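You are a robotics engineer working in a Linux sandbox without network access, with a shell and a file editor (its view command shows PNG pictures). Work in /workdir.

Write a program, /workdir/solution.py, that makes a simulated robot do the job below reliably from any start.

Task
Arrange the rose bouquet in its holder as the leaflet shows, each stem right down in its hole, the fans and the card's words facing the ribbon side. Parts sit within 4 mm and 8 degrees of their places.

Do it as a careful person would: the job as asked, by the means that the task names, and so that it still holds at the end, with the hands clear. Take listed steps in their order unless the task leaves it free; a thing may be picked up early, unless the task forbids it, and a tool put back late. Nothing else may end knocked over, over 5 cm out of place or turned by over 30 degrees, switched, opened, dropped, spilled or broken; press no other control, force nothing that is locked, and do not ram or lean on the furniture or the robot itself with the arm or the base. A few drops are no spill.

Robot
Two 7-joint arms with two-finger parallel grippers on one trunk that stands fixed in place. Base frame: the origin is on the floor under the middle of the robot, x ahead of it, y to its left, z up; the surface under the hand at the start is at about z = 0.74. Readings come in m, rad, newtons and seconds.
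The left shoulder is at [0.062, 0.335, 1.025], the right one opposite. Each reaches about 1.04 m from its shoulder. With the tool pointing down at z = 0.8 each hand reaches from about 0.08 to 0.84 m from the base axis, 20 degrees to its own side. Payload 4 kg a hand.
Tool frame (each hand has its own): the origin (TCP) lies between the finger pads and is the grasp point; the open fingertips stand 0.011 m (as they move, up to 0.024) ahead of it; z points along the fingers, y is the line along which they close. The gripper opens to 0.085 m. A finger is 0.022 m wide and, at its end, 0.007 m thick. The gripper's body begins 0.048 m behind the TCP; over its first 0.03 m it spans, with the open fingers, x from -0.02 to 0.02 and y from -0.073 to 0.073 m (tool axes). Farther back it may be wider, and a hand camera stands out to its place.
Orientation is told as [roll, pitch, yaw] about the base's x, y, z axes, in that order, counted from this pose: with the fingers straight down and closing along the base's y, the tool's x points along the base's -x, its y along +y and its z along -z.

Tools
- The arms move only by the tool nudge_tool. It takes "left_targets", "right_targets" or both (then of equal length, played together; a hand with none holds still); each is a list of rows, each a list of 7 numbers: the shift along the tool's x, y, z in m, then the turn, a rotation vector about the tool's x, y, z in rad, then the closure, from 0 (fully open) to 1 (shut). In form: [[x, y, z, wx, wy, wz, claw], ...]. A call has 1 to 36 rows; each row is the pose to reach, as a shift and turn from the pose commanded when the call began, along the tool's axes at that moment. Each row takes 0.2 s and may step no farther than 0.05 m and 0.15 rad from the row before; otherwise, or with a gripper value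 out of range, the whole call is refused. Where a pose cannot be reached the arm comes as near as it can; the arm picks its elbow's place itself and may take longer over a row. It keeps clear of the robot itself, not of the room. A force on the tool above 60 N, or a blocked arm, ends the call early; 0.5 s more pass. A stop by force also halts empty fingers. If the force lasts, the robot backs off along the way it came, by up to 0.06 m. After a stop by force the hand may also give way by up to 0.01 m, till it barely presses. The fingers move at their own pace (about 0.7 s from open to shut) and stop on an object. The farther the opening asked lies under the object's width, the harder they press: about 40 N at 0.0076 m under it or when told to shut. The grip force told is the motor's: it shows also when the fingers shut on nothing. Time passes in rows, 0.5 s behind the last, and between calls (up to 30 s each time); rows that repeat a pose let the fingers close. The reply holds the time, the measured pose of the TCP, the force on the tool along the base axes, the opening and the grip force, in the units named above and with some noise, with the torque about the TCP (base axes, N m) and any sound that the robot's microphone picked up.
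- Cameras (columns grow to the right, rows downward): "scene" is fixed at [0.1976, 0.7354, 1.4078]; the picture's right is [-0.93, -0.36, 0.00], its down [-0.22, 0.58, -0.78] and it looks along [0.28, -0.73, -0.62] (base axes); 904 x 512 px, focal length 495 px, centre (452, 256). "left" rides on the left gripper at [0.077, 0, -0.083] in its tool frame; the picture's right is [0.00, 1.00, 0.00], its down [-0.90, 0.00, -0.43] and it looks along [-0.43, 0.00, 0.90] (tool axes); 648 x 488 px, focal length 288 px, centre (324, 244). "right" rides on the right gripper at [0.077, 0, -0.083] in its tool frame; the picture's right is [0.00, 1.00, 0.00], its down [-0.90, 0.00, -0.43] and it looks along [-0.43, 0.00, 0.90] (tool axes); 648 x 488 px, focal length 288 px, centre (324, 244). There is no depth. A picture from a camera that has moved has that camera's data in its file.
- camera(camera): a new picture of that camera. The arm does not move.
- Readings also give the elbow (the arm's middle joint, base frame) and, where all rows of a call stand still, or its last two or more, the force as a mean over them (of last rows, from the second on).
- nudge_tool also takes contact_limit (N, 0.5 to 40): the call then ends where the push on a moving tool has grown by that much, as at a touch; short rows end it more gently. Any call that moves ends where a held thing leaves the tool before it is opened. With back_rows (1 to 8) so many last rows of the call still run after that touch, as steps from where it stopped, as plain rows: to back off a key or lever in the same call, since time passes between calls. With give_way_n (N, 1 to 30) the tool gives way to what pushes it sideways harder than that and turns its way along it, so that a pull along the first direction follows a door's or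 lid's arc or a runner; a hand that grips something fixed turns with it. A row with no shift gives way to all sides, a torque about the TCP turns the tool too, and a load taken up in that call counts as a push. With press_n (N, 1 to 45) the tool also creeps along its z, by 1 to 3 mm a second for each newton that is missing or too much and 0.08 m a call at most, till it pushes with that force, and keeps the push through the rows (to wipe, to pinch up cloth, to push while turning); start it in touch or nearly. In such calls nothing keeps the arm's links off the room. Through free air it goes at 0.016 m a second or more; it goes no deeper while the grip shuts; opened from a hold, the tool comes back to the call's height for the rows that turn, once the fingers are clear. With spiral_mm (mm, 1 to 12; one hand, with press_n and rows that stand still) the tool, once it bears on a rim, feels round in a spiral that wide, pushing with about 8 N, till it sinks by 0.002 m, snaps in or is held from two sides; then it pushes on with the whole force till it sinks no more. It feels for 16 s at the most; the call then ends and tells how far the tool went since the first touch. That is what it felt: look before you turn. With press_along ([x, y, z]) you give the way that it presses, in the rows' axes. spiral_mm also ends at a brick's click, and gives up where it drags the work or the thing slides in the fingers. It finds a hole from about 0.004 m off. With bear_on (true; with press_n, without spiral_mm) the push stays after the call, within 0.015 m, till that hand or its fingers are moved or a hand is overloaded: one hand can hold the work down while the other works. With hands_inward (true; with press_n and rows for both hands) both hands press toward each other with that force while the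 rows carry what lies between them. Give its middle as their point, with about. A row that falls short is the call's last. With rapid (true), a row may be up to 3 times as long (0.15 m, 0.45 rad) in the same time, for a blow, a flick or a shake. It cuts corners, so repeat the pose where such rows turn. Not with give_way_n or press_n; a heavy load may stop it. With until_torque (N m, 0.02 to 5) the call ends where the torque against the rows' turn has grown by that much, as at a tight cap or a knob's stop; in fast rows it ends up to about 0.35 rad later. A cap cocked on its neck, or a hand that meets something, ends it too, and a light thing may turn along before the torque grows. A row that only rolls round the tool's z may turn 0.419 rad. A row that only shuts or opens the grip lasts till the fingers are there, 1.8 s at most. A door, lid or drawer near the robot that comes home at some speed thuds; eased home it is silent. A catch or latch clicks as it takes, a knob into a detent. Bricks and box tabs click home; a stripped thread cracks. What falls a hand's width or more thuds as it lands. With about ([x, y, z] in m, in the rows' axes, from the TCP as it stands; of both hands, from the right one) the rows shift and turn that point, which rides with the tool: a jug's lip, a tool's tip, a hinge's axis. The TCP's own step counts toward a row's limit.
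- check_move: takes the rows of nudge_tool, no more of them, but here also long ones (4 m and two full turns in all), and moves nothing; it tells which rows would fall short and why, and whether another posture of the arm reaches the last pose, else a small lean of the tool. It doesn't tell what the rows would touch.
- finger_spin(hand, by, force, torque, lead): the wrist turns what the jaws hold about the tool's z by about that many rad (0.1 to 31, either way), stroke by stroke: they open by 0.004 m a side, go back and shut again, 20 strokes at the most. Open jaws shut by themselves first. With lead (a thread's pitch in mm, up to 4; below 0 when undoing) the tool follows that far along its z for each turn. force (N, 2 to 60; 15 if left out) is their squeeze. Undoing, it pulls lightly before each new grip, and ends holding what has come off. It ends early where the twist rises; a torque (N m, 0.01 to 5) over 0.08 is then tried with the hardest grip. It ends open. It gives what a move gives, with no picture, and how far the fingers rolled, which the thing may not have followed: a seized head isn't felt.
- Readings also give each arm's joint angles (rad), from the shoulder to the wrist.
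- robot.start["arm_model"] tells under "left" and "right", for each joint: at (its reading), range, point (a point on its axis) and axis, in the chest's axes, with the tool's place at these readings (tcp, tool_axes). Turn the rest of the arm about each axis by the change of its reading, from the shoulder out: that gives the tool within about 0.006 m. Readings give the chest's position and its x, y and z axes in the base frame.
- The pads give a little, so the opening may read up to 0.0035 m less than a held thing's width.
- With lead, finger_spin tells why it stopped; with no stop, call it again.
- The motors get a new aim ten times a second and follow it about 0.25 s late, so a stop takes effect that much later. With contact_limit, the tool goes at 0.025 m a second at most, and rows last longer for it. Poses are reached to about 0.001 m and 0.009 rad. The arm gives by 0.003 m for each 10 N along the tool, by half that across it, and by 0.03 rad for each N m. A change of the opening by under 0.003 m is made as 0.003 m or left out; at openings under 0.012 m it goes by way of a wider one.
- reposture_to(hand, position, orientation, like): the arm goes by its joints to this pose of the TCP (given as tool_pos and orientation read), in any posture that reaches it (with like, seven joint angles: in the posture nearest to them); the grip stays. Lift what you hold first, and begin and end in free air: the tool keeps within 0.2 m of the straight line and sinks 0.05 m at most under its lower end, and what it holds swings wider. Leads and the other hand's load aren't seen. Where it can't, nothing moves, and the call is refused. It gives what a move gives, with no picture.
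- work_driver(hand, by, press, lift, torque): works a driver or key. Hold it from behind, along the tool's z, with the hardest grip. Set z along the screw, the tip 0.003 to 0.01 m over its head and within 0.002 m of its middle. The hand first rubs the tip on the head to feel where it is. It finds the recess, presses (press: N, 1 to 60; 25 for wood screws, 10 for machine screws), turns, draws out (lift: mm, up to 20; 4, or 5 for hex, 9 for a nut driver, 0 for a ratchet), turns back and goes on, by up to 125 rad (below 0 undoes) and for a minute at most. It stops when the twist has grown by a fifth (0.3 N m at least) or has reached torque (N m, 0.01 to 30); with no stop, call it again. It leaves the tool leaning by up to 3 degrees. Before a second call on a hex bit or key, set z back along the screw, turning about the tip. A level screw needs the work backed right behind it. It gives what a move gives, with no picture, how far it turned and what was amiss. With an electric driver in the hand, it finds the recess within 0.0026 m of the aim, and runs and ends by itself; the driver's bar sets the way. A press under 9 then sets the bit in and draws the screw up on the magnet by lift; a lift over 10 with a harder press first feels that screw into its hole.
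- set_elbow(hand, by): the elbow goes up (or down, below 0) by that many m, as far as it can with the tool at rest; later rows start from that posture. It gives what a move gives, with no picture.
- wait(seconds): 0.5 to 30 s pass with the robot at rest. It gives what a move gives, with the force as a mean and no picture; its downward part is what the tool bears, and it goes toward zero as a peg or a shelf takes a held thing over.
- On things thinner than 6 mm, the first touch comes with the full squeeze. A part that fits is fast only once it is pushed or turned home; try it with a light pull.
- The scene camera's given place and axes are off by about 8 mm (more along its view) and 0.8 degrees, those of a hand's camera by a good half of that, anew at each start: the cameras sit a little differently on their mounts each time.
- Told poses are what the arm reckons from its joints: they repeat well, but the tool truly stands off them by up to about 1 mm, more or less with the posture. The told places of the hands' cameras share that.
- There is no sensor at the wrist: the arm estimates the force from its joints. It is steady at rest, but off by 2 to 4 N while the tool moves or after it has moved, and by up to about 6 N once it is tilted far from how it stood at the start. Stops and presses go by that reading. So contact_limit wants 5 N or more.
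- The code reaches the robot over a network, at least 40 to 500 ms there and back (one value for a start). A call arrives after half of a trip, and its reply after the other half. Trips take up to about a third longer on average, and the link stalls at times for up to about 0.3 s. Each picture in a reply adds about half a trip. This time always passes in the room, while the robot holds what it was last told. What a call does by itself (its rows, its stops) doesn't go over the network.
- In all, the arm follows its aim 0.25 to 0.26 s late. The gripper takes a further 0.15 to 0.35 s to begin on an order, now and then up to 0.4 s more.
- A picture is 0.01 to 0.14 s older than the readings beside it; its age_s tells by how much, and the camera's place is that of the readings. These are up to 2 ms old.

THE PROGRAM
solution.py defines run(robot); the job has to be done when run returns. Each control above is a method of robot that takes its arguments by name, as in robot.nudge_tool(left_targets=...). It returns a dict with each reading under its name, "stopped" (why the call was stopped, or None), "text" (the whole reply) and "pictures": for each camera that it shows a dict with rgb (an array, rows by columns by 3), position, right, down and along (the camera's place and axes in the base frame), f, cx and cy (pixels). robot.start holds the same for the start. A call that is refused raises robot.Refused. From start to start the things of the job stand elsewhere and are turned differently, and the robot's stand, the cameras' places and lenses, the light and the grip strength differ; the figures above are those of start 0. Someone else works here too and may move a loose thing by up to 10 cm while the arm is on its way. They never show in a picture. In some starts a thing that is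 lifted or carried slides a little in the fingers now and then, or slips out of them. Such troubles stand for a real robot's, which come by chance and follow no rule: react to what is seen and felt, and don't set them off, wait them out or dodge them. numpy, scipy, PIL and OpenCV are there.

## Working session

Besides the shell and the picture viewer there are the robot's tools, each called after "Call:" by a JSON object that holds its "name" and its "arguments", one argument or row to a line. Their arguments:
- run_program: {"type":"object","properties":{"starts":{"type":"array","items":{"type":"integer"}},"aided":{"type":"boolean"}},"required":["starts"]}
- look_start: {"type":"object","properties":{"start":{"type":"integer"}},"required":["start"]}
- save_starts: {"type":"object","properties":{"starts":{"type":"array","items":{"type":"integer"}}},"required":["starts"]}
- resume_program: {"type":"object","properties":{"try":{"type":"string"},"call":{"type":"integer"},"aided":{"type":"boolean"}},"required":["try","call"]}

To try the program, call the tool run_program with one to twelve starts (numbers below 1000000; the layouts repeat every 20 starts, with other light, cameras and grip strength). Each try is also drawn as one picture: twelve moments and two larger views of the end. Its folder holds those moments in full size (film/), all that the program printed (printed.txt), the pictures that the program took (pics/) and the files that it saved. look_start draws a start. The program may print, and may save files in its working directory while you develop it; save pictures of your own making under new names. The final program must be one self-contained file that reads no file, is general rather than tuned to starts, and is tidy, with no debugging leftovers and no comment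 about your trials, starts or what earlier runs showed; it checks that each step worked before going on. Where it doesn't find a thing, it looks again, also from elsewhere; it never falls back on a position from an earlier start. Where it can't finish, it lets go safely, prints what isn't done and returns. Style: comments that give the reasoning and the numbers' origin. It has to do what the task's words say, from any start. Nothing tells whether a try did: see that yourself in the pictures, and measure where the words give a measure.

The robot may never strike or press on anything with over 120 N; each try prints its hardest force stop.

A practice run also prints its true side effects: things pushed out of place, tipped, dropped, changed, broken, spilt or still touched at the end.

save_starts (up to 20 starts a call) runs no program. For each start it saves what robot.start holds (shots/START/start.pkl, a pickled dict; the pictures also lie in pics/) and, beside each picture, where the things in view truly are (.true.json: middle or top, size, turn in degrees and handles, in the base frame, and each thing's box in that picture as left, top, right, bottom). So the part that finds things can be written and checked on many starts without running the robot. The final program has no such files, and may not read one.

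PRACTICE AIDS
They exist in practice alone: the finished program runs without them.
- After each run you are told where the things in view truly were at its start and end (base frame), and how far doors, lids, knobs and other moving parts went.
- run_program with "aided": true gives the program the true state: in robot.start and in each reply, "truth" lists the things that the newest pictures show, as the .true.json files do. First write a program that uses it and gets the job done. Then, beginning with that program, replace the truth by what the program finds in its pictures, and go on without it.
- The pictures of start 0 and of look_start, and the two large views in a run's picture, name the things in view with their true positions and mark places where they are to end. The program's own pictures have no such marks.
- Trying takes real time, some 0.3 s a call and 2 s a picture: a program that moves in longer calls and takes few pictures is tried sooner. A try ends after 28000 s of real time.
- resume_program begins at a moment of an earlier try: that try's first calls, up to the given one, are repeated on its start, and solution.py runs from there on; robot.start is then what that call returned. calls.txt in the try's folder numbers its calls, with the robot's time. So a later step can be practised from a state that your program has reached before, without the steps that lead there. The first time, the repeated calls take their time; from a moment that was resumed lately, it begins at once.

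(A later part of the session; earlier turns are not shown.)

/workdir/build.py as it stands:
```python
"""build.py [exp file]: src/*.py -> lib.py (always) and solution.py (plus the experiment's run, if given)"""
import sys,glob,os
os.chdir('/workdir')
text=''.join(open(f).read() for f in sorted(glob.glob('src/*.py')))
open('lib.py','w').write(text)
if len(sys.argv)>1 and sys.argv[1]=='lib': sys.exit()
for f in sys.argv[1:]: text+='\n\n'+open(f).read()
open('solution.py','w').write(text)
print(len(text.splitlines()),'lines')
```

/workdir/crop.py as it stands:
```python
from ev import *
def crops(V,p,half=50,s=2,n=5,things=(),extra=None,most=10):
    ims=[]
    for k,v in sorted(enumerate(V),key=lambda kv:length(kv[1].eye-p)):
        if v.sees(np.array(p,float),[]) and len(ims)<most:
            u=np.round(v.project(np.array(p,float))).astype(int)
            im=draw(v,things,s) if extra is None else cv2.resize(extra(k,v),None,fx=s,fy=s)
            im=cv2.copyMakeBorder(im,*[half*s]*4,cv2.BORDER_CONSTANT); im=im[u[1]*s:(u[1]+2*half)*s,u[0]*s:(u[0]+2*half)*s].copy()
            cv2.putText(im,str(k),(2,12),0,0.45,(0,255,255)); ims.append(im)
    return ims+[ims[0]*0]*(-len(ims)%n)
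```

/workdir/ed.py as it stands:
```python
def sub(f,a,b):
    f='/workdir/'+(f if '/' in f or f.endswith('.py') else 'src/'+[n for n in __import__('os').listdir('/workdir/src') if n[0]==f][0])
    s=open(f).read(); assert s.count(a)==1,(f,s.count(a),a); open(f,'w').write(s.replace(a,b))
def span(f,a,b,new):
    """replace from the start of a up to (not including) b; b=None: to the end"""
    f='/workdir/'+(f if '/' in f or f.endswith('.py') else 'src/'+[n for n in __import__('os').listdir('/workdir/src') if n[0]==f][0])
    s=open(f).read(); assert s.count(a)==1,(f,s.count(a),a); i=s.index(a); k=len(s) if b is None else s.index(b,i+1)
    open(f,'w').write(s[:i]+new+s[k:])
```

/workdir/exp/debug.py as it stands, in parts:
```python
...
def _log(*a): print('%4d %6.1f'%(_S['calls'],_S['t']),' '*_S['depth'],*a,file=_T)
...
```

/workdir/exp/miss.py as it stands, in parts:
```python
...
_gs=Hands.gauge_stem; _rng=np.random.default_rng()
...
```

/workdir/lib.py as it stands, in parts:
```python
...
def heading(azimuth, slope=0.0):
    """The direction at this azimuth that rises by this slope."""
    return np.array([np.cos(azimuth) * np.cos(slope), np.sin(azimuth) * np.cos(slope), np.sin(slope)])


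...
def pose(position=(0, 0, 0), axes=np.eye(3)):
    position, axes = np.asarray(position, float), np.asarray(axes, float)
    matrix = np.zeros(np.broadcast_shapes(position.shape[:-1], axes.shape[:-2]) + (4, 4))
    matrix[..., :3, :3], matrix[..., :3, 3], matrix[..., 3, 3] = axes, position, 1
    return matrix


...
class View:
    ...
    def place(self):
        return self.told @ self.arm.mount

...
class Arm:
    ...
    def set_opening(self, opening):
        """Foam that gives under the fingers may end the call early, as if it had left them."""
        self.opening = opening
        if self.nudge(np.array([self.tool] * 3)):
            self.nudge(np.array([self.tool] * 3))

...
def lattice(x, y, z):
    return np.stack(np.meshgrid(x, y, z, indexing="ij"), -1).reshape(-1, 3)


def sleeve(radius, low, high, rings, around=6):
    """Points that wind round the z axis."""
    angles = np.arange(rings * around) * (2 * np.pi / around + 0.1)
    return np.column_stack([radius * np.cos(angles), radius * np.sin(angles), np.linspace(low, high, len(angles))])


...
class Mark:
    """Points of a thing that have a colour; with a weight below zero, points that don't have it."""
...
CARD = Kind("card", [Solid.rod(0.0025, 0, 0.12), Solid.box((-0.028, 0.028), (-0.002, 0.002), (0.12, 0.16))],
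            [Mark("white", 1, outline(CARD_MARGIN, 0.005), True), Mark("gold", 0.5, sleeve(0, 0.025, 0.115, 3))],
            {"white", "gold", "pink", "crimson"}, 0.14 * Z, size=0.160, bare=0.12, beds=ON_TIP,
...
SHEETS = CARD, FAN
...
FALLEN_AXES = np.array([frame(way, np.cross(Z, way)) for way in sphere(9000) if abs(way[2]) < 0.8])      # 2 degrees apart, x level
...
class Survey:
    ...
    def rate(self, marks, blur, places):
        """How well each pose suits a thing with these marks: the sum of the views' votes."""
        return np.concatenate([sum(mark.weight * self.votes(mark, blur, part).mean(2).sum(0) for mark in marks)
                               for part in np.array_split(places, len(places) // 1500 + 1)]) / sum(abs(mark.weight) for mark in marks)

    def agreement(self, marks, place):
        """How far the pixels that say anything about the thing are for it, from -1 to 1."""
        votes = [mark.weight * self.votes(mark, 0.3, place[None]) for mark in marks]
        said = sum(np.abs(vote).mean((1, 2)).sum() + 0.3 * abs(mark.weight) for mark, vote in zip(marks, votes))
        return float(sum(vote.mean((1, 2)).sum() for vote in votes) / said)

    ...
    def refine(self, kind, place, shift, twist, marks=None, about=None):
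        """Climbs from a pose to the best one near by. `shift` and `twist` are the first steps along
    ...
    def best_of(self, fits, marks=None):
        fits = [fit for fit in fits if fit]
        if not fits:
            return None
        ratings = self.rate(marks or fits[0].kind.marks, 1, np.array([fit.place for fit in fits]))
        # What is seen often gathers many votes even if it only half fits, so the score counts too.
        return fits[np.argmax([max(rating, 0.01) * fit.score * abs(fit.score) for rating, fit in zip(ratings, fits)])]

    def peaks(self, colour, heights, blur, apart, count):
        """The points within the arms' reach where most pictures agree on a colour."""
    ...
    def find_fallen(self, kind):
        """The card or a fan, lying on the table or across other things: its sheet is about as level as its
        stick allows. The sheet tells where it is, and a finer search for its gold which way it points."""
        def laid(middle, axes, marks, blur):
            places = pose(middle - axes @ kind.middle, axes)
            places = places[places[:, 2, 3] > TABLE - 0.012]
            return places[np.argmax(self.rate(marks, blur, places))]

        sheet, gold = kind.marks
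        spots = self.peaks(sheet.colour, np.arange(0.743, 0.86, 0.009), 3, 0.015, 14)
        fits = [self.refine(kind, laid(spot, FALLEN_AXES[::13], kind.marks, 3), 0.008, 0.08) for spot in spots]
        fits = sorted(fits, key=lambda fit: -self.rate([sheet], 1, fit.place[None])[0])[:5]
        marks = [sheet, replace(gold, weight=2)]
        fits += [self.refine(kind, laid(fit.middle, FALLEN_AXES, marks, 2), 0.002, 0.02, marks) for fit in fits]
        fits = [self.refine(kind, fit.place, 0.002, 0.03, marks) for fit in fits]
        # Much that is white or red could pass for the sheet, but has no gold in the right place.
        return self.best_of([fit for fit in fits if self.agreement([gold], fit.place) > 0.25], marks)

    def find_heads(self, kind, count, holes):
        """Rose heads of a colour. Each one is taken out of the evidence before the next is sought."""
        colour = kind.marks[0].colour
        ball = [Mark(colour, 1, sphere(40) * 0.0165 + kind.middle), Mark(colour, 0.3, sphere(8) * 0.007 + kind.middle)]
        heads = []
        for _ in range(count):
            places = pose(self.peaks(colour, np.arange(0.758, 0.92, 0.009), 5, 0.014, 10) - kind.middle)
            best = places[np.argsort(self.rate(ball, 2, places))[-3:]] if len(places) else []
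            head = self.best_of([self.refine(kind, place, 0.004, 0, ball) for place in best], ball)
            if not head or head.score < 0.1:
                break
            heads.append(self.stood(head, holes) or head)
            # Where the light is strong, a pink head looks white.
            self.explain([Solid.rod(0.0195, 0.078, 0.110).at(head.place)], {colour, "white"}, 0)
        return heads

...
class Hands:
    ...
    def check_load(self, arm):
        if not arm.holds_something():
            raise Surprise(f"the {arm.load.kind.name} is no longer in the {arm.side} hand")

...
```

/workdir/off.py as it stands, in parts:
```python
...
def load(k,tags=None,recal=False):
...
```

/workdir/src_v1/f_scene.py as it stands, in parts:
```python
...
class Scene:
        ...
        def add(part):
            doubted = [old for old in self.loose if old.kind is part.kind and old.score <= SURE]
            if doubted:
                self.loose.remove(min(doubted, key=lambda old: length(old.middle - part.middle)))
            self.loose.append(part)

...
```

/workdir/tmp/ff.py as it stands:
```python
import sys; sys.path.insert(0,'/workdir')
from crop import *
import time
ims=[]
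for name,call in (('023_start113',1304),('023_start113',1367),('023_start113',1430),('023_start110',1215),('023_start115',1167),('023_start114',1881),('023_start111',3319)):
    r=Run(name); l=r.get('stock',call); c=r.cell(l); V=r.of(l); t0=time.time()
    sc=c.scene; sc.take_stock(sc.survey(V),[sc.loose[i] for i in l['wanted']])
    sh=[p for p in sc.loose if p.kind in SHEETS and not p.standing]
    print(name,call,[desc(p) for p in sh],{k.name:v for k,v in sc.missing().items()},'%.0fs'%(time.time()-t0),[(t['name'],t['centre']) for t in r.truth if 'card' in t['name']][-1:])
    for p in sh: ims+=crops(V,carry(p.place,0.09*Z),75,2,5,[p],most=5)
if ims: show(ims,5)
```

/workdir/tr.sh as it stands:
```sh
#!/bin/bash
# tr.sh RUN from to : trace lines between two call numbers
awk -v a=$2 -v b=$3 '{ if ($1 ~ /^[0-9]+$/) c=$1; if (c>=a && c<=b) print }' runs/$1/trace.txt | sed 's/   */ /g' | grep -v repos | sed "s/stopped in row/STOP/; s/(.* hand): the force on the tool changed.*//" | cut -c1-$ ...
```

View /workdir/tmp/a.png

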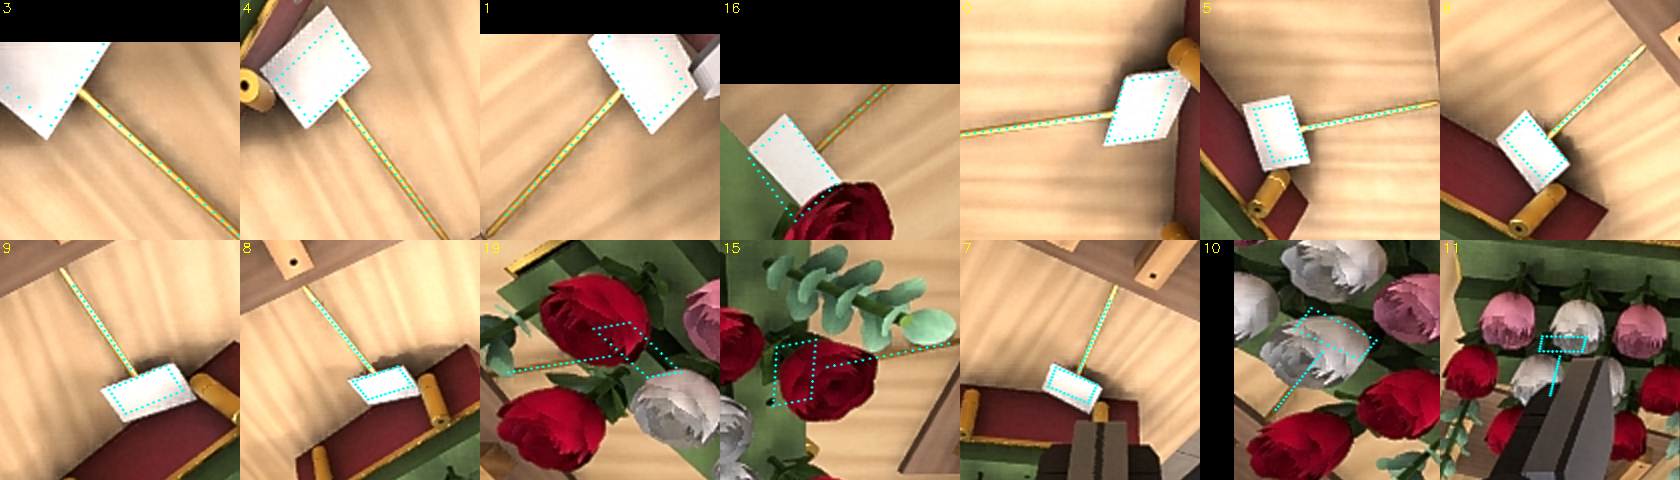

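```bash
cd /workdir && python3 - <<'EOF'
from ed import *
sub('d','''Mark("gold", 0.5, sleeve(0, 0.025, 0.115, 3))],''','''Mark("gold", 0.5, sleeve(0, 0.025, 0.115, 3)),
             Mark("gold", -0.5, lattice([-0.007, 0.007], 0, np.linspace(0.025, 0.11, 9)))],''')
span('e','        sheet, gold = kind.marks','    def find_heads','''        sheet, *gold = kind.marks
        spots = self.peaks(sheet.colour, np.arange(0.743, 0.86, 0.009), 3, 0.015, 14)
        fits = [self.refine(kind, laid(spot, FALLEN_AXES[::13], kind.marks, 3), 0.008, 0.08) for spot in spots]
        fits = sorted(fits, key=lambda fit: -self.rate([sheet], 1, fit.place[None])[0])[:5]
        marks = [sheet] + [replace(mark, weight=3 * mark.weight) for mark in gold]
        fits += [self.refine(kind, laid(fit.middle, FALLEN_AXES, marks, 1.5), 0.002, 0.02, marks) for fit in fits]
        fits = [self.refine(kind, fit.place, 0.002, 0.03, marks) for fit in fits]
        # Much that is white or red could pass for the sheet, but has no gold in the right place.
        return self.best_of([fit for fit in fits if self.agreement(gold, fit.place) > 0.25], marks)

''')
EOF
python3 build.py lib; python3 tmp/ff.py; cat ev.py | head -50; cat par.sh
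```

```text
023_start113 1304 ['card@[ 0.427 -0.065  0.751] t86 s0.93'] {} 4s [('card pick', [0.434, -0.121, 0.748])]
023_start113 1367 ['card@[ 0.427 -0.067  0.753] t85 s0.90'] {} 4s [('card pick', [0.434, -0.121, 0.748])]
023_start113 1430 ['card@[ 0.427 -0.066  0.751] t85 s0.94'] {} 4s [('card pick', [0.434, -0.121, 0.748])]
023_start110 1215 ['fan@[0.421 0.173 0.752] t96 s0.89'] {} 4s [('card pick', [0.458, -0.002, 0.874])]
023_start115 1167 [] {'card': 1} 4s [('card pick', [0.058, -0.257, 0.003])]
023_start114 1881 ['card@[ 0.464 -0.129  0.745] t96 s0.95'] {} 4s [('card pick', [0.508, -0.169, 0.752])]
023_start111 3319 [] {'fan': 1} 4s [('card pick', [0.38, 0.134, 0.874])]
from rp import *
def truth_of(views):
    T=[]
    for v in views:
        for t in v.snap['truth']:
            if not any(o['name']==t['name'] and np.abs(np.subtract(o['centre'],t['centre'])).max()<0.006 for o in T): T.append(t)
    return T
def data(n):
    if n.isdigit():
        cell,V,T=load(int(n)); return V['R']+V['L'],T
    r=Run(n); V=r.of(r.get('stock',0))
    for arm in (r.c.left,r.c.right):
        own=[v for v in V if v.arm is arm]
        if np.allclose(arm.mount,np.eye(4)): calibrate(arm,own); balance(arm,own)
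    return V,truth_of(V)
def report(sc,T):
    out=[]
    for t in [sc.holder]+sc.loose:
        nm=t.kind.name.split(); key={'holder':'holder','rose':'rose','strip':nm[0],'card':'card','sprig':'euc','fan':'fan'}[nm[-1]]
        c=carry(t.place,{'holder':0.035}.get(key,-t.kind.size/2 if nm[-1]=='strip' else t.kind.size/2)*Z)
        tr=min([x for x in T if key in x['name']],key=lambda x:length(c-x['centre']),default=None)
        if tr is None or key=='fan':
            if t.score<0.7: out.append(f'{key} {t.score:.2f}')
            continue
        e=length(c-tr['centre'])*1000; dt=np.arccos(min(1,t.axis[2]))/DEG-tr['tilt']
        if e>5 or abs(dt)>6 or t.score<0.5: out.append(f"{'**' if e>11 or abs(dt)>12 else ''}{nm[0][:3]}{tr['tilt']}:{e:.0f}/{dt:.0f}/{t.score:.2f}"+(f'@{t.middle.round(2)}'.replace(' ',',') if e>11 else ''))
    miss=collections.Counter(s.kind.name for s in sc.slots); miss.subtract(t.kind.name for t in sc.loose)
    return ' '.join(out)+(' MISSING '+str(list((+miss).elements()))+str([t['centre'] for t in T if 'rose' in t['name'] and min(length(carry(p.place,0.054*Z)-t['centre']) for p in sc.loose)>0.02]) if +miss else '')
if __name__=='__main__':
  for n in sys.argv[1:]:
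    V,T=data(n); t0=time.process_time(); sc=Scene()
    try: sc.find_furniture(V); sc.take_stock(sc.survey(V),[])
    except Setback as e: print(n,e); continue
    print(n,report(sc,T),round(time.process_time()-t0),flush=True)
    pickle.dump([(t.kind.name,t.place,t.score,t.standing) for t in [sc.table,sc.leaflet,sc.rack,sc.holder]+sc.loose],open(f'tmp/found{n.split("start")[-1]}.pkl','wb'))
#!/bin/bash
# par.sh script args... : two processes, sorted output
s=$1; shift; a=(); b=(); i=0
for x in "$@"; do if ((i++%2)); then b+=($x); else a+=($x); fi; done
python3 $s "${a[@]}" > tmp/p1.txt 2>&1 & sleep 2; python3 $s "${b[@]}" > tmp/p2.txt 2>&1; wait; cat tmp/p1.txt tmp/p2.txt | sort -s -k1,1
```

```bash
cd /workdir && cat > exp/dropsheet.py <<'EOF'
# practice only: in the listed starts the gauge is made wrong now and then, and sheets are let fall once
_START=int(os.getcwd().split('start')[-1].split('_')[0]); _gs=Hands.gauge_stem; _rng=np.random.default_rng(); _dropped=set()
def _gm(self,arm,raised):
    _gs(self,arm,raised)
    if _START not in _LISTED: return
    if arm.load.kind in SHEETS and arm.load.kind not in _dropped:
        _dropped.add(arm.load.kind); _log('INDUCED DROP'); arm.set_opening(0.03); arm.set_opening(0); self.check_load(arm)
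    if not raised and _rng.random()<0.25:
        d=0.004*heading(_rng.random()*7); arm.hold=arm.hold@pose(d); _log('INDUCED',d)
Hands.gauge_stem=_gm
_LISTED=(121,123)
EOF
python3 build.py exp/debug.py exp/dropsheet.py && ./par.sh ev.py 0 1 2 3 4 5 6 7 8 9 10 11 12 13 14 15 16 17 18 19 2>&1 | tail -22
```

```text
2603 lines
0 euc101:5/0/0.94 16
1 whi87:6/-3/0.93 whi80:5/-3/0.89 16
10  15
11  15
12  15
13 euc79:6/1/0.90 16
14 whi85:6/0/0.70 euc92:5/1/0.82 15
15 whi85:5/-2/0.84 euc92:7/2/0.80 17
16  17
17 red180:2/-0/0.46 **euc92:32/24/0.90@[,0.74,-0.08,,0.77] 16
18 red13:6/4/0.80 16
19 hol0:2/0/0.39 tal0:7/0/0.94 med0:7/0/0.89 low0:7/0/0.90 red101:6/-1/0.87 pin84:6/-1/0.73 whi89:5/1/0.90 **euc87:16/3/0.84@[,0.75,-0.11,,0.74] 16
2  15
3 hol0:0/0/0.42 whi83:6/-1/0.85 euc92:7/0/0.83 15
4 **red83:72/1/0.51@[,0.5,,-0.52,,0.76] 16
5  16
6 hol0:2/0/0.47 euc92:7/2/0.91 16
7  16
8 **red148:52/4/0.38@[,0.56,-0.25,,0.78] 15
9 hol0:0/0/0.24 **tal0:89/90/0.70@[0.42,0.34,0.78] **med0:39/90/0.73@[0.43,0.4,,0.77] red84:6/-4/0.82 pin87:7/-0/0.64 euc92:9/4/0.80 **euc92:644/-20/0.96@[0.31,0.47,0.78] MISSING ['low strip'][] 19
```

```bash
cd /workdir && sed -n 1,30p t4.py | cut -c1-200; grep -n "def load" -A14 t*.py | head -40
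```

```text
from off import *
KINDS={k.name:k for k in (RED,PINK,WHITE,EUCALYPTUS,CARD,FAN,LOW,MEDIUM,TALL,HOLDER,RACK,LEAFLET,TABLE_TOP)}
def setup(k):
    cell=Cell(FakeRobot(k)); sc=cell.scene
    F=[Thing(KINDS[n],p,s,st) for n,p,s,st in pickle.load(open(f'/workdir/tmp/found{k}.pkl','rb'))]
    sc.table,sc.leaflet,sc.rack,sc.holder=F[:4]; sc.loose=F[4:]
    sc.stands=[FAN_STAND.at(t.place) for t in sc.loose if t.kind is FAN]
    return cell,sc
def slant(g): return round(np.arctan2(-g.place[0,2],-g.place[2,2])/DEG)
def setq(arm,q):
    T=arm.forward(q)[0][0]; r=arm.readings; s=arm.side
    r[s+'_joint angles']=np.array(q); r[s+'_tool_pos']=T[:3,3]; r[s+'_orientation']=Rotation.from_matrix(T[:3,:3]@TOOL_AT_REST).as_euler('xyz')
def after(arm,v): setq(arm,arm.converge(shifted(v.tool,v.way_out)[None],arm.converge(v.tool[None],v.posture,10)[0],10)[0][0])
def play(cell,sc,routes=True):
    pl=Planner(cell); out=[]; ids={p:i for i,p in enumerate(sc.loose)}
    for a in (cell.left,cell.right): setq(a,cell.resting_posture(a)); a.follow=(lambda w,a=a:setq(a,w[-1]))
    def go(arm,q,what,**k):
        if routes and not cell.reach(arm,q,**k): out.append('!'+what)
        setq(arm,q)
    for it in range(40):
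        if not sc.open_slots(): break
        step=sc.open_slots()[0].step; slots=[s for s in sc.open_slots() if s.step==step]
        parts=[p for p in sc.loose if any(s.kind is p.kind for s in slots)]
        plan=pl.choose(parts,slots)
        if plan:
            slot,part,arm=plan.slot,plan.part,plan.arm
            if plan.cost>2.0 or slot not in sc.slots: out.append(f"{'' if slot in sc.slots else '~' if part in parts else '~~'}{part.kind.name[:2]}{ids[part]}{'' if part.standing or part.kind in STRIP
            arm.readings[arm.side+'_gripper_width']=plan.grip.opening
            go(arm,plan.pick.posture,'pick'); sc.loose.remove(part); arm.load,arm.grip,arm.hold=part,plan.grip,inverse(plan.grip.place); after(arm,plan.pick)
            arm.readings[arm.side+'_gripper_width']=plan.grip.width
```

Call:
{"name": "run_program", "arguments": {
  "starts": [116,117,118,119,121,123],
  "aided": true
}}

```text
start 116: the program ran to its end; ended at 2449 s after 1329 calls; force stops 0; side effects: none; picture: runs/024_start116/film.png
truly, at the start (base frame, m): bouquet holder middle [0.528, -0.013, 0.775], turned -89.0 degrees; low foam strip middle [0.382, 0.217, 0.77], turned 83.0 degrees; medium foam strip middle [0.459, 0.266, 0.78], turned -97.0 degrees; tall foam strip middle [0.546, 0.297, 0.79], turned 89.0 degrees; short rose middle [0.428, -0.229, 0.768], turned 102.0 degrees; short rose middle [0.4, -0.33, 0.802], turned -90.0 degrees; short rose middle [0.471, -0.539, 0.755], turned -82.0 degrees; short rose middle [0.467, -0.169, 0.755], turned -8.0 degrees; short rose middle [0.477, -0.33, 0.802], turned -90.0 degrees; short rose middle [0.477, -0.408, 0.802], turned -90.0 degrees; short rose middle [0.587, -0.193, 0.756], turned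 -30.0 degrees; short rose middle [0.553, -0.328, 0.802], turned -90.0 degrees; short rose middle [0.542, -0.459, 0.758], turned -124.0 degrees; eucalyptus sprig middle [0.638, -0.199, 0.755], turned 136.0 degrees; eucalyptus sprig middle [0.632, -0.328, 0.827], turned -90.0 degrees; card pick middle [0.626, -0.41, 0.828], turned -90.0 degrees
truly, at the end (base frame, m): bouquet holder middle [0.528, -0.013, 0.775], turned -89.0 degrees; low foam strip middle [0.47, -0.013, 0.768], turned 91.0 degrees; medium foam strip middle [0.521, -0.013, 0.778], turned -89.0 degrees; tall foam strip middle [0.568, -0.011, 0.788], turned 91.0 degrees; short rose middle [0.471, 0.04, 0.808], turned -161.0 degrees; short rose middle [0.47, -0.066, 0.808], turned -68.0 degrees; short rose middle [0.519, 0.013, 0.828], turned -109.0 degrees; short rose middle [0.52, -0.038, 0.828], turned -123.0 degrees; short rose middle [0.471, -0.014, 0.808], turned -21.0 degrees; short rose middle [0.523, -0.092, 0.828], turned -70.0 degrees; short rose middle [0.569, 0.033, 0.848], turned -71.0 degrees; short rose middle [0.521, 0.066, 0.828], turned -44.0 degrees; short rose middle [0.567, -0.056, 0.848], turned 163.0 degrees; eucalyptus sprig middle [0.569, 0.076, 0.873], turned -140.0 degrees; eucalyptus sprig middle [0.567, -0.104, 0.873], turned -53.0 degrees; card pick middle [0.57, -0.01, 0.874], turned -89.0 degrees
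real 1590 cpu 316 pics 259

start 117: the program ran to its end; ended at 2669 s after 1594 calls; force stops 0; side effects: none; picture: runs/024_start117/film.png
truly, at the start (base frame, m): bouquet holder middle [0.507, 0.062, 0.775], turned -86.0 degrees; low foam strip middle [0.388, 0.337, 0.77], turned -91.0 degrees; medium foam strip middle [0.462, 0.335, 0.78], turned -91.0 degrees; tall foam strip middle [0.536, 0.334, 0.79], turned -91.0 degrees; short rose middle [0.35, -0.074, 0.756], turned -139.0 degrees; short rose middle [0.396, -0.231, 0.802], turned -90.0 degrees; short rose middle [0.396, -0.308, 0.802], turned -90.0 degrees; short rose middle [0.475, -0.153, 0.802], turned -90.0 degrees; short rose middle [0.477, -0.227, 0.802], turned -83.0 degrees; short rose middle [0.516, -0.233, 0.802], turned -178.0 degrees; short rose middle [0.534, -0.11, 0.766], turned 76.0 degrees; short rose middle [0.715, -0.205, 0.779], turned 58.0 degrees; short rose middle [0.541, -0.333, 0.768], turned -100.0 degrees; eucalyptus sprig middle [0.706, -0.087, 0.755], turned 10.0 degrees; eucalyptus sprig middle [0.711, -0.154, 0.769], turned 177.0 degrees; card pick middle [0.626, -0.309, 0.828], turned -90.0 degrees
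truly, at the end (base frame, m): bouquet holder middle [0.507, 0.062, 0.775], turned -86.0 degrees; low foam strip middle [0.451, 0.057, 0.768], turned 94.0 degrees; medium foam strip middle [0.499, 0.06, 0.778], turned 94.0 degrees; tall foam strip middle [0.548, 0.063, 0.788], turned -86.0 degrees; short rose middle [0.448, 0.11, 0.808], turned -13.0 degrees; short rose middle [0.453, 0.006, 0.808], turned -74.0 degrees; short rose middle [0.452, 0.058, 0.808], turned -41.0 degrees; short rose middle [0.499, 0.033, 0.828], turned -92.0 degrees; short rose middle [0.495, 0.087, 0.828], turned -38.0 degrees; short rose middle [0.553, 0.019, 0.848], turned -145.0 degrees; short rose middle [0.492, 0.139, 0.828], turned -173.0 degrees; short rose middle [0.546, 0.111, 0.848], turned -75.0 degrees; short rose middle [0.503, -0.017, 0.828], turned -122.0 degrees; eucalyptus sprig middle [0.552, -0.029, 0.873], turned 130.0 degrees; eucalyptus sprig middle [0.539, 0.15, 0.873], turned -31.0 degrees; card pick middle [0.55, 0.062, 0.874], turned -86.0 degrees
1107: no part for the eucalyptus sprig in hole 1 of the back row is to be seen
1392: the card in hole 3 of the back row did not go down
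real 1809 cpu 325 pics 317

start 118: the program ran to its end; ended at 2763 s after 1607 calls; force stops 0; side effects: none; picture: runs/024_start118/film.png
truly, at the start (base frame, m): bouquet holder middle [0.447, -0.082, 0.775], turned -180.0 degrees; low foam strip middle [0.279, 0.297, 0.77], turned -85.0 degrees; medium foam strip middle [0.365, 0.201, 0.78], turned -88.0 degrees; tall foam strip middle [0.439, 0.203, 0.79], turned -88.0 degrees; short rose middle [0.322, -0.233, 0.756], turned 168.0 degrees; short rose middle [0.301, -0.389, 0.802], turned -88.0 degrees; short rose middle [0.304, -0.467, 0.802], turned -88.0 degrees; short rose middle [0.378, -0.254, 0.757], turned 48.0 degrees; short rose middle [0.379, -0.385, 0.802], turned -89.0 degrees; short rose middle [0.368, -0.434, 0.801], turned 167.0 degrees; short rose middle [0.456, -0.308, 0.802], turned -88.0 degrees; short rose middle [0.458, -0.386, 0.802], turned -88.0 degrees; short rose middle [0.575, -0.626, 0.755], turned 97.0 degrees; eucalyptus sprig middle [0.518, -0.219, 0.755], turned 119.0 degrees; eucalyptus sprig middle [0.554, -0.275, 0.763], turned -164.0 degrees; card pick middle [0.534, -0.462, 0.828], turned -88.0 degrees
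truly, at the end (base frame, m): bouquet holder middle [0.447, -0.082, 0.775], turned -180.0 degrees; low foam strip middle [0.446, -0.025, 0.768], turned 0.0 degrees; medium foam strip middle [0.448, -0.074, 0.778], turned 0.0 degrees; tall foam strip middle [0.447, -0.123, 0.788], turned 0.0 degrees; short rose middle [0.394, -0.024, 0.808], turned 111.0 degrees; short rose middle [0.499, -0.025, 0.808], turned -49.0 degrees; short rose middle [0.423, -0.073, 0.828], turned -27.0 degrees; short rose middle [0.475, -0.075, 0.828], turned -65.0 degrees; short rose middle [0.447, -0.026, 0.808], turned -98.0 degrees; short rose middle [0.492, -0.124, 0.848], turned -135.0 degrees; short rose middle [0.371, -0.073, 0.828], turned -45.0 degrees; short rose middle [0.527, -0.075, 0.828], turned -11.0 degrees; short rose middle [0.4, -0.124, 0.848], turned -72.0 degrees; eucalyptus sprig middle [0.36, -0.122, 0.873], turned -55.0 degrees; eucalyptus sprig middle [0.535, -0.121, 0.873], turned 130.0 degrees; card pick middle [0.446, -0.125, 0.874], turned -180.0 degrees
386: the right arm was stopped on its way: stopped in row 13 (right hand): the held th
757: the right arm was stopped on its way: stopped in row 7 (right hand): the held thi
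1495: the stem of the fan is not to be seen in the hand
real 1810 cpu 344 pics 322

start 119: the program ran to its end; ended at 3319 s after 2204 calls; force stops 0; side effects: none; picture: runs/024_start119/film.png
truly, at the start (base frame, m): bouquet holder middle [0.54, 0.023, 0.775], turned -81.0 degrees; low foam strip middle [0.377, 0.253, 0.77], turned 94.0 degrees; medium foam strip middle [0.468, 0.302, 0.78], turned -92.0 degrees; tall foam strip middle [0.542, 0.299, 0.79], turned -92.0 degrees; short rose middle [0.377, -0.119, 0.756], turned -161.0 degrees; short rose middle [0.411, -0.269, 0.802], turned -90.0 degrees; short rose middle [0.436, -0.312, 0.768], turned -10.0 degrees; short rose middle [0.478, -0.151, 0.766], turned 82.0 degrees; short rose middle [0.489, -0.268, 0.802], turned -90.0 degrees; short rose middle [0.488, -0.347, 0.802], turned -92.0 degrees; short rose middle [0.552, -0.166, 0.77], turned 136.0 degrees; short rose middle [0.565, -0.271, 0.802], turned -91.0 degrees; short rose middle [0.565, -0.348, 0.802], turned -90.0 degrees; eucalyptus sprig middle [0.73, -0.146, 0.755], turned -10.0 degrees; eucalyptus sprig middle [0.643, -0.269, 0.827], turned -91.0 degrees; card pick middle [0.637, -0.349, 0.828], turned -91.0 degrees
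truly, at the end (base frame, m): bouquet holder middle [0.54, 0.023, 0.775], turned -81.0 degrees; low foam strip middle [0.483, 0.014, 0.768], turned 99.0 degrees; medium foam strip middle [0.531, 0.021, 0.778], turned 99.0 degrees; tall foam strip middle [0.58, 0.028, 0.788], turned -81.0 degrees; short rose middle [0.49, -0.038, 0.808], turned -128.0 degrees; short rose middle [0.476, 0.064, 0.808], turned -64.0 degrees; short rose middle [0.526, 0.045, 0.828], turned -99.0 degrees; short rose middle [0.534, -0.006, 0.828], turned -157.0 degrees; short rose middle [0.484, 0.015, 0.808], turned -40.0 degrees; short rose middle [0.518, 0.096, 0.828], turned -64.0 degrees; short rose middle [0.571, 0.075, 0.848], turned 27.0 degrees; short rose middle [0.588, -0.016, 0.848], turned -69.0 degrees; short rose middle [0.541, -0.055, 0.828], turned -67.0 degrees; eucalyptus sprig middle [0.564, 0.118, 0.873], turned 3.0 degrees; eucalyptus sprig middle [0.59, -0.059, 0.873], turned -88.0 degrees; card pick middle [0.578, 0.027, 0.874], turned -81.0 degrees
164: the medium strip is no longer where it was seen
749: the right arm was stopped on its way: stopped in row 10 (right hand): the held th
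1354: the fan in socket 1 can't be set in as it is held
1377: the fan is no longer in the left hand
1515: no part for the fan in socket 2 can be gripped
1587: no part for the fan in socket 2 can be gripped
1654: no part for the fan in socket 2 can be gripped
1729: no part for the fan in socket 2 can be gripped
1795: no part for the fan in socket 2 can be gripped
1861: no part for the fan in socket 2 can be gripped
1930: no part for the fan in socket 2 can be gripped
1999: no part for the fan in socket 2 can be gripped
ABORTED
real 2310 cpu 531 pics 506

start 121: the program ran to its end; ended at 3592 s after 2601 calls; force stops 0; side effects: bouquet card11 on the floor; picture: runs/024_start121/film.png
truly, at the start (base frame, m): bouquet holder middle [0.531, -0.079, 0.775], turned -110.0 degrees; low foam strip middle [0.388, 0.252, 0.77], turned -104.0 degrees; medium foam strip middle [0.459, 0.234, 0.78], turned -104.0 degrees; tall foam strip middle [0.531, 0.215, 0.79], turned -104.0 degrees; short rose middle [0.361, -0.294, 0.757], turned -156.0 degrees; short rose middle [0.399, -0.41, 0.802], turned -87.0 degrees; short rose middle [0.421, -0.478, 0.787], turned 126.0 degrees; short rose middle [0.466, -0.289, 0.766], turned 67.0 degrees; short rose middle [0.507, -0.363, 0.785], turned 6.0 degrees; short rose middle [0.534, -0.468, 0.783], turned -52.0 degrees; short rose middle [0.576, -0.232, 0.758], turned -35.0 degrees; short rose middle [0.558, -0.4, 0.802], turned -85.0 degrees; short rose middle [0.561, -0.481, 0.802], turned -87.0 degrees; eucalyptus sprig middle [0.623, -0.255, 0.755], turned 92.0 degrees; eucalyptus sprig middle [0.692, -0.305, 0.755], turned -27.0 degrees; card pick middle [0.633, -0.477, 0.828], turned -87.0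 degrees
truly, at the end (base frame, m): bouquet holder middle [0.532, -0.079, 0.775], turned -110.0 degrees; low foam strip middle [0.479, -0.06, 0.768], turned 70.0 degrees; medium foam strip middle [0.525, -0.076, 0.778], turned 70.0 degrees; tall foam strip middle [0.571, -0.092, 0.788], turned 70.0 degrees; short rose middle [0.461, -0.11, 0.808], turned -103.0 degrees; short rose middle [0.499, -0.011, 0.808], turned -38.0 degrees; short rose middle [0.517, -0.099, 0.828], turned 2.0 degrees; short rose middle [0.532, -0.052, 0.828], turned -115.0 degrees; short rose middle [0.479, -0.062, 0.808], turned 18.0 degrees; short rose middle [0.557, -0.135, 0.848], turned 35.0 degrees; short rose middle [0.586, -0.048, 0.848], turned -85.0 degrees; short rose middle [0.55, -0.003, 0.828], turned -44.0 degrees; short rose middle [0.496, -0.15, 0.828], turned -74.0 degrees; eucalyptus sprig middle [0.537, -0.178, 0.873], turned -39.0 degrees; eucalyptus sprig middle [0.601, -0.01, 0.873], turned -17.0 degrees; pleated fan middle [0.606, 0.253, 0.845], turned -104.0 degrees
1250: the card is no longer in the right hand
1450: no part for the card in hole 3 of the back row is to be seen
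1659: no part for the card in hole 3 of the back row is to be seen
1865: no part for the card in hole 3 of the back row is to be seen
2075: no part for the card in hole 3 of the back row is to be seen
2286: no part for the card in hole 3 of the back row is to be seen
2490: no part for the card in hole 3 of the back row is to be seen
ABORTED
real 2279 cpu 424 pics 633

start 123: the program ran to its end; ended at 3945 s after 2601 calls; force stops 0; side effects: bouquet fan0 on the floor; picture: runs/024_start123/film.png
truly, at the start (base frame, m): bouquet holder middle [0.544, -0.001, 0.775], turned -175.0 degrees; low foam strip middle [0.446, 0.253, 0.77], turned -87.0 degrees; medium foam strip middle [0.52, 0.257, 0.78], turned -87.0 degrees; tall foam strip middle [0.594, 0.26, 0.79], turned -87.0 degrees; short rose middle [0.412, -0.189, 0.756], turned -45.0 degrees; short rose middle [0.45, -0.28, 0.802], turned -90.0 degrees; short rose middle [0.53, -0.481, 0.755], turned -31.0 degrees; short rose middle [0.489, -0.21, 0.768], turned 159.0 degrees; short rose middle [0.527, -0.28, 0.802], turned -90.0 degrees; short rose middle [0.527, -0.358, 0.802], turned -90.0 degrees; short rose middle [0.62, -0.173, 0.763], turned 97.0 degrees; short rose middle [0.604, -0.281, 0.802], turned -90.0 degrees; short rose middle [0.643, -0.398, 0.763], turned -180.0 degrees; eucalyptus sprig middle [0.726, -0.133, 0.755], turned 8.0 degrees; eucalyptus sprig middle [0.731, -0.356, 0.755], turned 19.0 degrees; card pick middle [0.676, -0.359, 0.828], turned -90.0 degrees
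truly, at the end (base frame, m): bouquet holder middle [0.544, -0.001, 0.775], turned -175.0 degrees; low foam strip middle [0.54, 0.055, 0.768], turned 5.0 degrees; medium foam strip middle [0.545, 0.008, 0.778], turned 5.0 degrees; tall foam strip middle [0.549, -0.042, 0.788], turned 5.0 degrees; short rose middle [0.49, 0.05, 0.808], turned 105.0 degrees; short rose middle [0.591, 0.059, 0.808], turned -66.0 degrees; short rose middle [0.517, 0.007, 0.828], turned -131.0 degrees; short rose middle [0.572, 0.01, 0.828], turned 17.0 degrees; short rose middle [0.539, 0.054, 0.808], turned -68.0 degrees; short rose middle [0.465, 0.002, 0.828], turned -48.0 degrees; short rose middle [0.594, -0.037, 0.848], turned -145.0 degrees; short rose middle [0.623, 0.017, 0.828], turned -103.0 degrees; short rose middle [0.502, -0.045, 0.848], turned 46.0 degrees; eucalyptus sprig middle [0.636, -0.032, 0.873], turned -41.0 degrees; eucalyptus sprig middle [0.462, -0.048, 0.873], turned -112.0 degrees; card pick middle [0.551, -0.043, 0.874], turned -175.0 degrees
1066: the eucalyptus sprig is no longer in the right hand
1284: the card is no longer in the right hand
1538: the fan is no longer in the left hand
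1808: no part for the fan in socket 1 can be gripped
1873: no part for the fan in socket 1 can be gripped
1938: no part for the fan in socket 1 can be gripped
2007: no part for the fan in socket 1 can be gripped
2145: no part for the fan in socket 1 can be gripped
2277: no part for the fan in socket 1 can be gripped
2346: no part for the fan in socket 1 can be gripped
2518: the fingers shut to 0 mm on the fan
2532: no part for the fan in socket 1 can be gripped
ABORTED
real 2353 cpu 422 pics 608
```

```bash
cd /workdir; ./tr.sh 024_start119 1290 1600 170 | head -90
```

```text
1294 2181.2 < follow holder moved False 0.27 pics [1294] [0.0s]
1295 2186.9 r nudge 6.0 [0.579 0.0229 0.9883] F [-1.1 -0.7 -0.4] w2.0 g26 
1296 2187.9 r nudge 6.0 [0.5792 0.0229 0.9886] F [-1.1 -0.6 -0.4] w2.0 g25 
1298 2195.1 r nudge 6.0 [0.5792 0.0237 0.9574] F [-0.1 -0.4 -0.4] w2.0 g25 
1299 2198.5 r nudge 7.0 [0.579 0.0232 0.9415] F [-2. -1.7 1.6] w2.0 g25 STOP 14 
1300 2199.5 > let_go off [ 0.1 -0.1 -3.5] mm
1301 2201.1 r nudge [0.579 0.0231 0.9417] F [-1. -0.6 -0.2] w12.8 g0 
1302 2204.0 > choose 2
1302 2204.0 < choose left fan@[0.609 0.353 0.843] t1 s0.91 slant 0 w0.004 cost 0.4 -> fan in socket 1 [0.6s]
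1302 2204.0 > inspect left
1313 2216.9 < follow holder moved False 0.24 pics [1307, 1310, 1313] [0.1s]
1313 2216.9 < measure_holes holde@[0.539 0.024 0.775] t0 s0.56 err[-0.8 0.6 0. ] tt0 15:[ 0.4 -0. ] 16:[-0.4 -0. ] [0.1s]
1313 2216.9 > look_closely left fan@[0.609 0.353 0.843] t1 s0.91
1322 2230.8 > take_stock pics [1316, 1319, 1322]
1322 2230.8 < take_stock 2 loose
 fan@[0.608 0.351 0.843] t1 s0.88 [0.1s]
1322 2230.8 > choose 2
1322 2230.8 < choose left fan@[0.608 0.351 0.843] t1 s0.88 slant 0 w0.004 cost 0.4 -> fan in socket 1 [0.6s]
1322 2230.8 > pick fan [0.6061 0.3507 0.9225]
1323 2233.5 l nudge [0.6191 0.336 1.042 ] F [-0.1 -2.7 1.1] w16.0 g0 
1332 2240.8 < still_there True 0.00 fan@[0.608 0.351 0.843] t1 s0.88 [0.1s]
1333 2244.3 l nudge 6.0 [0.6057 0.3507 0.9346] F [ 0.4 -3.3 1.7] w16.0 g0 
1334 2246.5 l nudge 6.0 [0.6058 0.3503 0.9227] F [-0.4 -2.6 1.8] w16.0 g0 
1336 2249.2 l nudge [0.6057 0.3503 0.9229] F [-1. -2.6 2.2] w4.0 g28 
1337 2253.0 > gauge_stem 
1354 2277.2 < find_held 0.93 pics [1348, 1350, 1352, 1354] [0.8s]
1354 2277.2 < gauge_stem tip [ 3.6 -0.3 -24. ] tilt [-3.5 0.3] fan@[0.531 0.239 1.001] t4 s0.00 [1.5s]
1354 2277.2 PRINT Setback: the fan in socket 1 can't be set in as it is held
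1354 2277.2 > inspect left
1365 2297.2 < follow rack moved False 0.80 pics [1359, 1362, 1365] [0.0s]
1365 2297.2 > gauge_stem 
1373 2312.7 l nudge [0.4906 0.2571 1.1289] F [ 0. -2.8 2.1] w0.0 g25 STOP 4 (left hand): the held thing left the tool; the comman
1374 2313.8 l wait [0.4907 0.2571 1.129 ] F [ 0. -2.8 2.1] w0.0 g26 
1375 2314.9 l wait [0.4907 0.2571 1.129 ] F [ 0. -2.8 2. ] w0.0 g26 
1376 2316.0 l wait [0.4907 0.2571 1.129 ] F [ 0. -2.8 2. ] w0.0 g26 
1377 2317.1 l wait [0.4907 0.2571 1.129 ] F [ 0. -2.8 2. ] w0.0 g26 
1377 2317.1 ! SETBACK gauge_stem the fan is no longer in the left hand
1377 2317.1 PRINT Setback: the fan is no longer in the left hand
1378 2318.2 l wait [0.4907 0.2571 1.129 ] F [-0.1 -2.8 2.1] w0.0 g25 
1379 2319.3 l wait [0.4907 0.2571 1.129 ] F [-0.1 -2.8 2. ] w0.0 g26 
1380 2320.4 l wait [0.4907 0.2571 1.129 ] F [ 0. -2.8 2. ] w0.0 g26 
1381 2321.5 l wait [0.4907 0.2571 1.129 ] F [ 0. -2.8 2. ] w0.0 g26 
1381 2321.5 > survey_table 
1447 2382.1 < follow rack moved False 0.90 pics [1384, 1387, 1390, 1393, 1396, 1399, 1402, 1405, 1411, 1414, 1417, 1420, 1423, 1426, 1429, 1435, 1438, 1441, 1444, 1447] [
1447 2382.1 < follow holder moved False 0.39 pics [1384, 1387, 1390, 1393, 1396, 1399, 1402, 1405, 1411, 1414, 1417, 1420, 1423, 1426, 1429, 1435, 1438, 1441, 1444, 1447]
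1447 2382.1 > take_stock pics [1384, 1387, 1390, 1393, 1396, 1399, 1402, 1405, 1411, 1414, 1417, 1420, 1423, 1426, 1429, 1435, 1438, 1441, 1444, 1447]
1447 2382.1 < take_stock 2 loose
 fan@[0.641 0.24 0.843] t5 s0.89
 NEW fan@[0.659 0.307 0.75 ] t96 s0.85 [3.5s]
1447 2382.1 > choose 2
1447 2382.1 < choose left fan@[0.641 0.24 0.843] t5 s0.89 slant 0 w0.004 cost 0.4 -> fan in socket 1 [0.7s]
1447 2382.1 > inspect left
1456 2398.6 < follow holder moved False 0.25 pics [1450, 1453, 1456] [0.1s]
1456 2398.6 < measure_holes holde@[0.539 0.023 0.775] t0 s0.56 err[-0.9 0.5 0. ] tt0 15:[ 0.3 -0. ] 16:[-0.3 -0. ] [0.1s]
1456 2398.6 > look_closely left fan@[0.641 0.24 0.843] t5 s0.89
1465 2409.0 > take_stock pics [1459, 1462, 1465]
1465 2409.0 < take_stock 2 loose
 fan@[0.64 0.241 0.843] t5 s0.85 [0.1s]
1465 2409.0 > choose 1
1465 2409.0 < choose left fan@[0.64 0.241 0.843] t5 s0.85 slant 0 w0.004 cost 0.4 -> fan in socket 1 [0.7s]
1465 2409.0 > pick fan [0.6354 0.2374 0.9222]
1466 2411.7 l nudge [0.5973 0.2026 1.0327] F [ 0.2 -1.7 1.8] w16.0 g0 
1474 2423.1 < still_there True 0.00 fan@[0.64 0.241 0.843] t5 s0.85 [0.1s]
1475 2426.5 l nudge 6.0 [0.634 0.2368 0.9346] F [ 0. -2.1 2.4] w16.0 g0 
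1476 2428.7 l nudge 6.0 [0.6365 0.2372 0.9224] F [-0.4 -2.2 2.1] w16.0 g0 
1478 2431.6 l nudge [0.636 0.2375 0.9223] F [-2.7 -2.1 1. ] w4.0 g28 
1479 2435.2 > gauge_stem 
1494 2456.6 < find_held 0.93 pics [1488, 1490, 1492, 1494] [0.8s]
1494 2456.6 < gauge_stem tip [1.5 0.4 0.5] tilt [-0.7 -0.3] fan@[0.565 0.24 1.025] t1 s0.00 [1.5s]
1494 2456.6 > seat fan in socket 1 goal [0.6032 0.0999 0.78 ]
1501 2469.7 < follow holder moved False 0.15 pics [1501] [0.2s]
1502 2477.0 l nudge 6.0 [0.6042 0.0993 0.9899] F [ 0.2 -2.4 1.3] w4.0 g28 
1503 2478.0 l nudge 6.0 [0.6032 0.1 0.9918] F [ 0.7 -2.2 0.8] w4.0 g28 
1505 2481.7 l nudge 6.0 [0.6041 0.099 0.9846] F [ 0.4 -1.9 2.1] w4.0 g28 STOP 10 
1508 2486.6 l nudge 6.0 [0.6071 0.099 0.9846] F [-0.3 -2.2 1.5] w4.0 g28 STOP 11 
1511 2493.5 l nudge 6.0 [0.6049 0.1013 0.9695] F [ 0.3 -5.4 2.9] w4.0 g28 
1512 2497.3 l nudge 7.0 [0.6052 0.1019 0.9495] F [-0.4 -5.4 1.2] w4.0 g28 STOP 16 
1513 2498.3 > let_go off [ 1.5 2.1 -4.1] mm
1514 2499.8 l nudge [0.6053 0.1027 0.9504] F [-0.2 -2.2 1.7] w12.8 g0 
1515 2502.7 > choose 1
1515 2502.7 < choose None [2.2s]
1515 2502.7 PRINT Setback: no part for the fan in socket 2 can be gripped
1515 2502.7 > survey_table 
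1587 2568.6 < follow rack moved False 0.89 pics [1518, 1521, 1524, 1527, 1533, 1536, 1539, 1542, 1545, 1551, 1554, 1560, 1563, 1566, 1569, 1572, 1575, 1581, 1584, 1587] [
1587 2568.6 < follow holder moved False 0.38 pics [1518, 1521, 1524, 1527, 1533, 1536, 1539, 1542, 1545, 1551, 1554, 1560, 1563, 1566, 1569, 1572, 1575, 1581, 1584, 1587]
1587 2568.6 > take_stock pics [1518, 1521, 1524, 1527, 1533, 1536, 1539, 1542, 1545, 1551, 1554, 1560, 1563, 1566, 1569, 1572, 1575, 1581, 1584, 1587]
1587 2568.6 < take_stock 1 loose
 fan@[0.658 0.307 0.75 ] t95 s0.91 [0.3s]
1587 2568.6 > choose 1
1587 2568.6 < choose None [30.5s]
```

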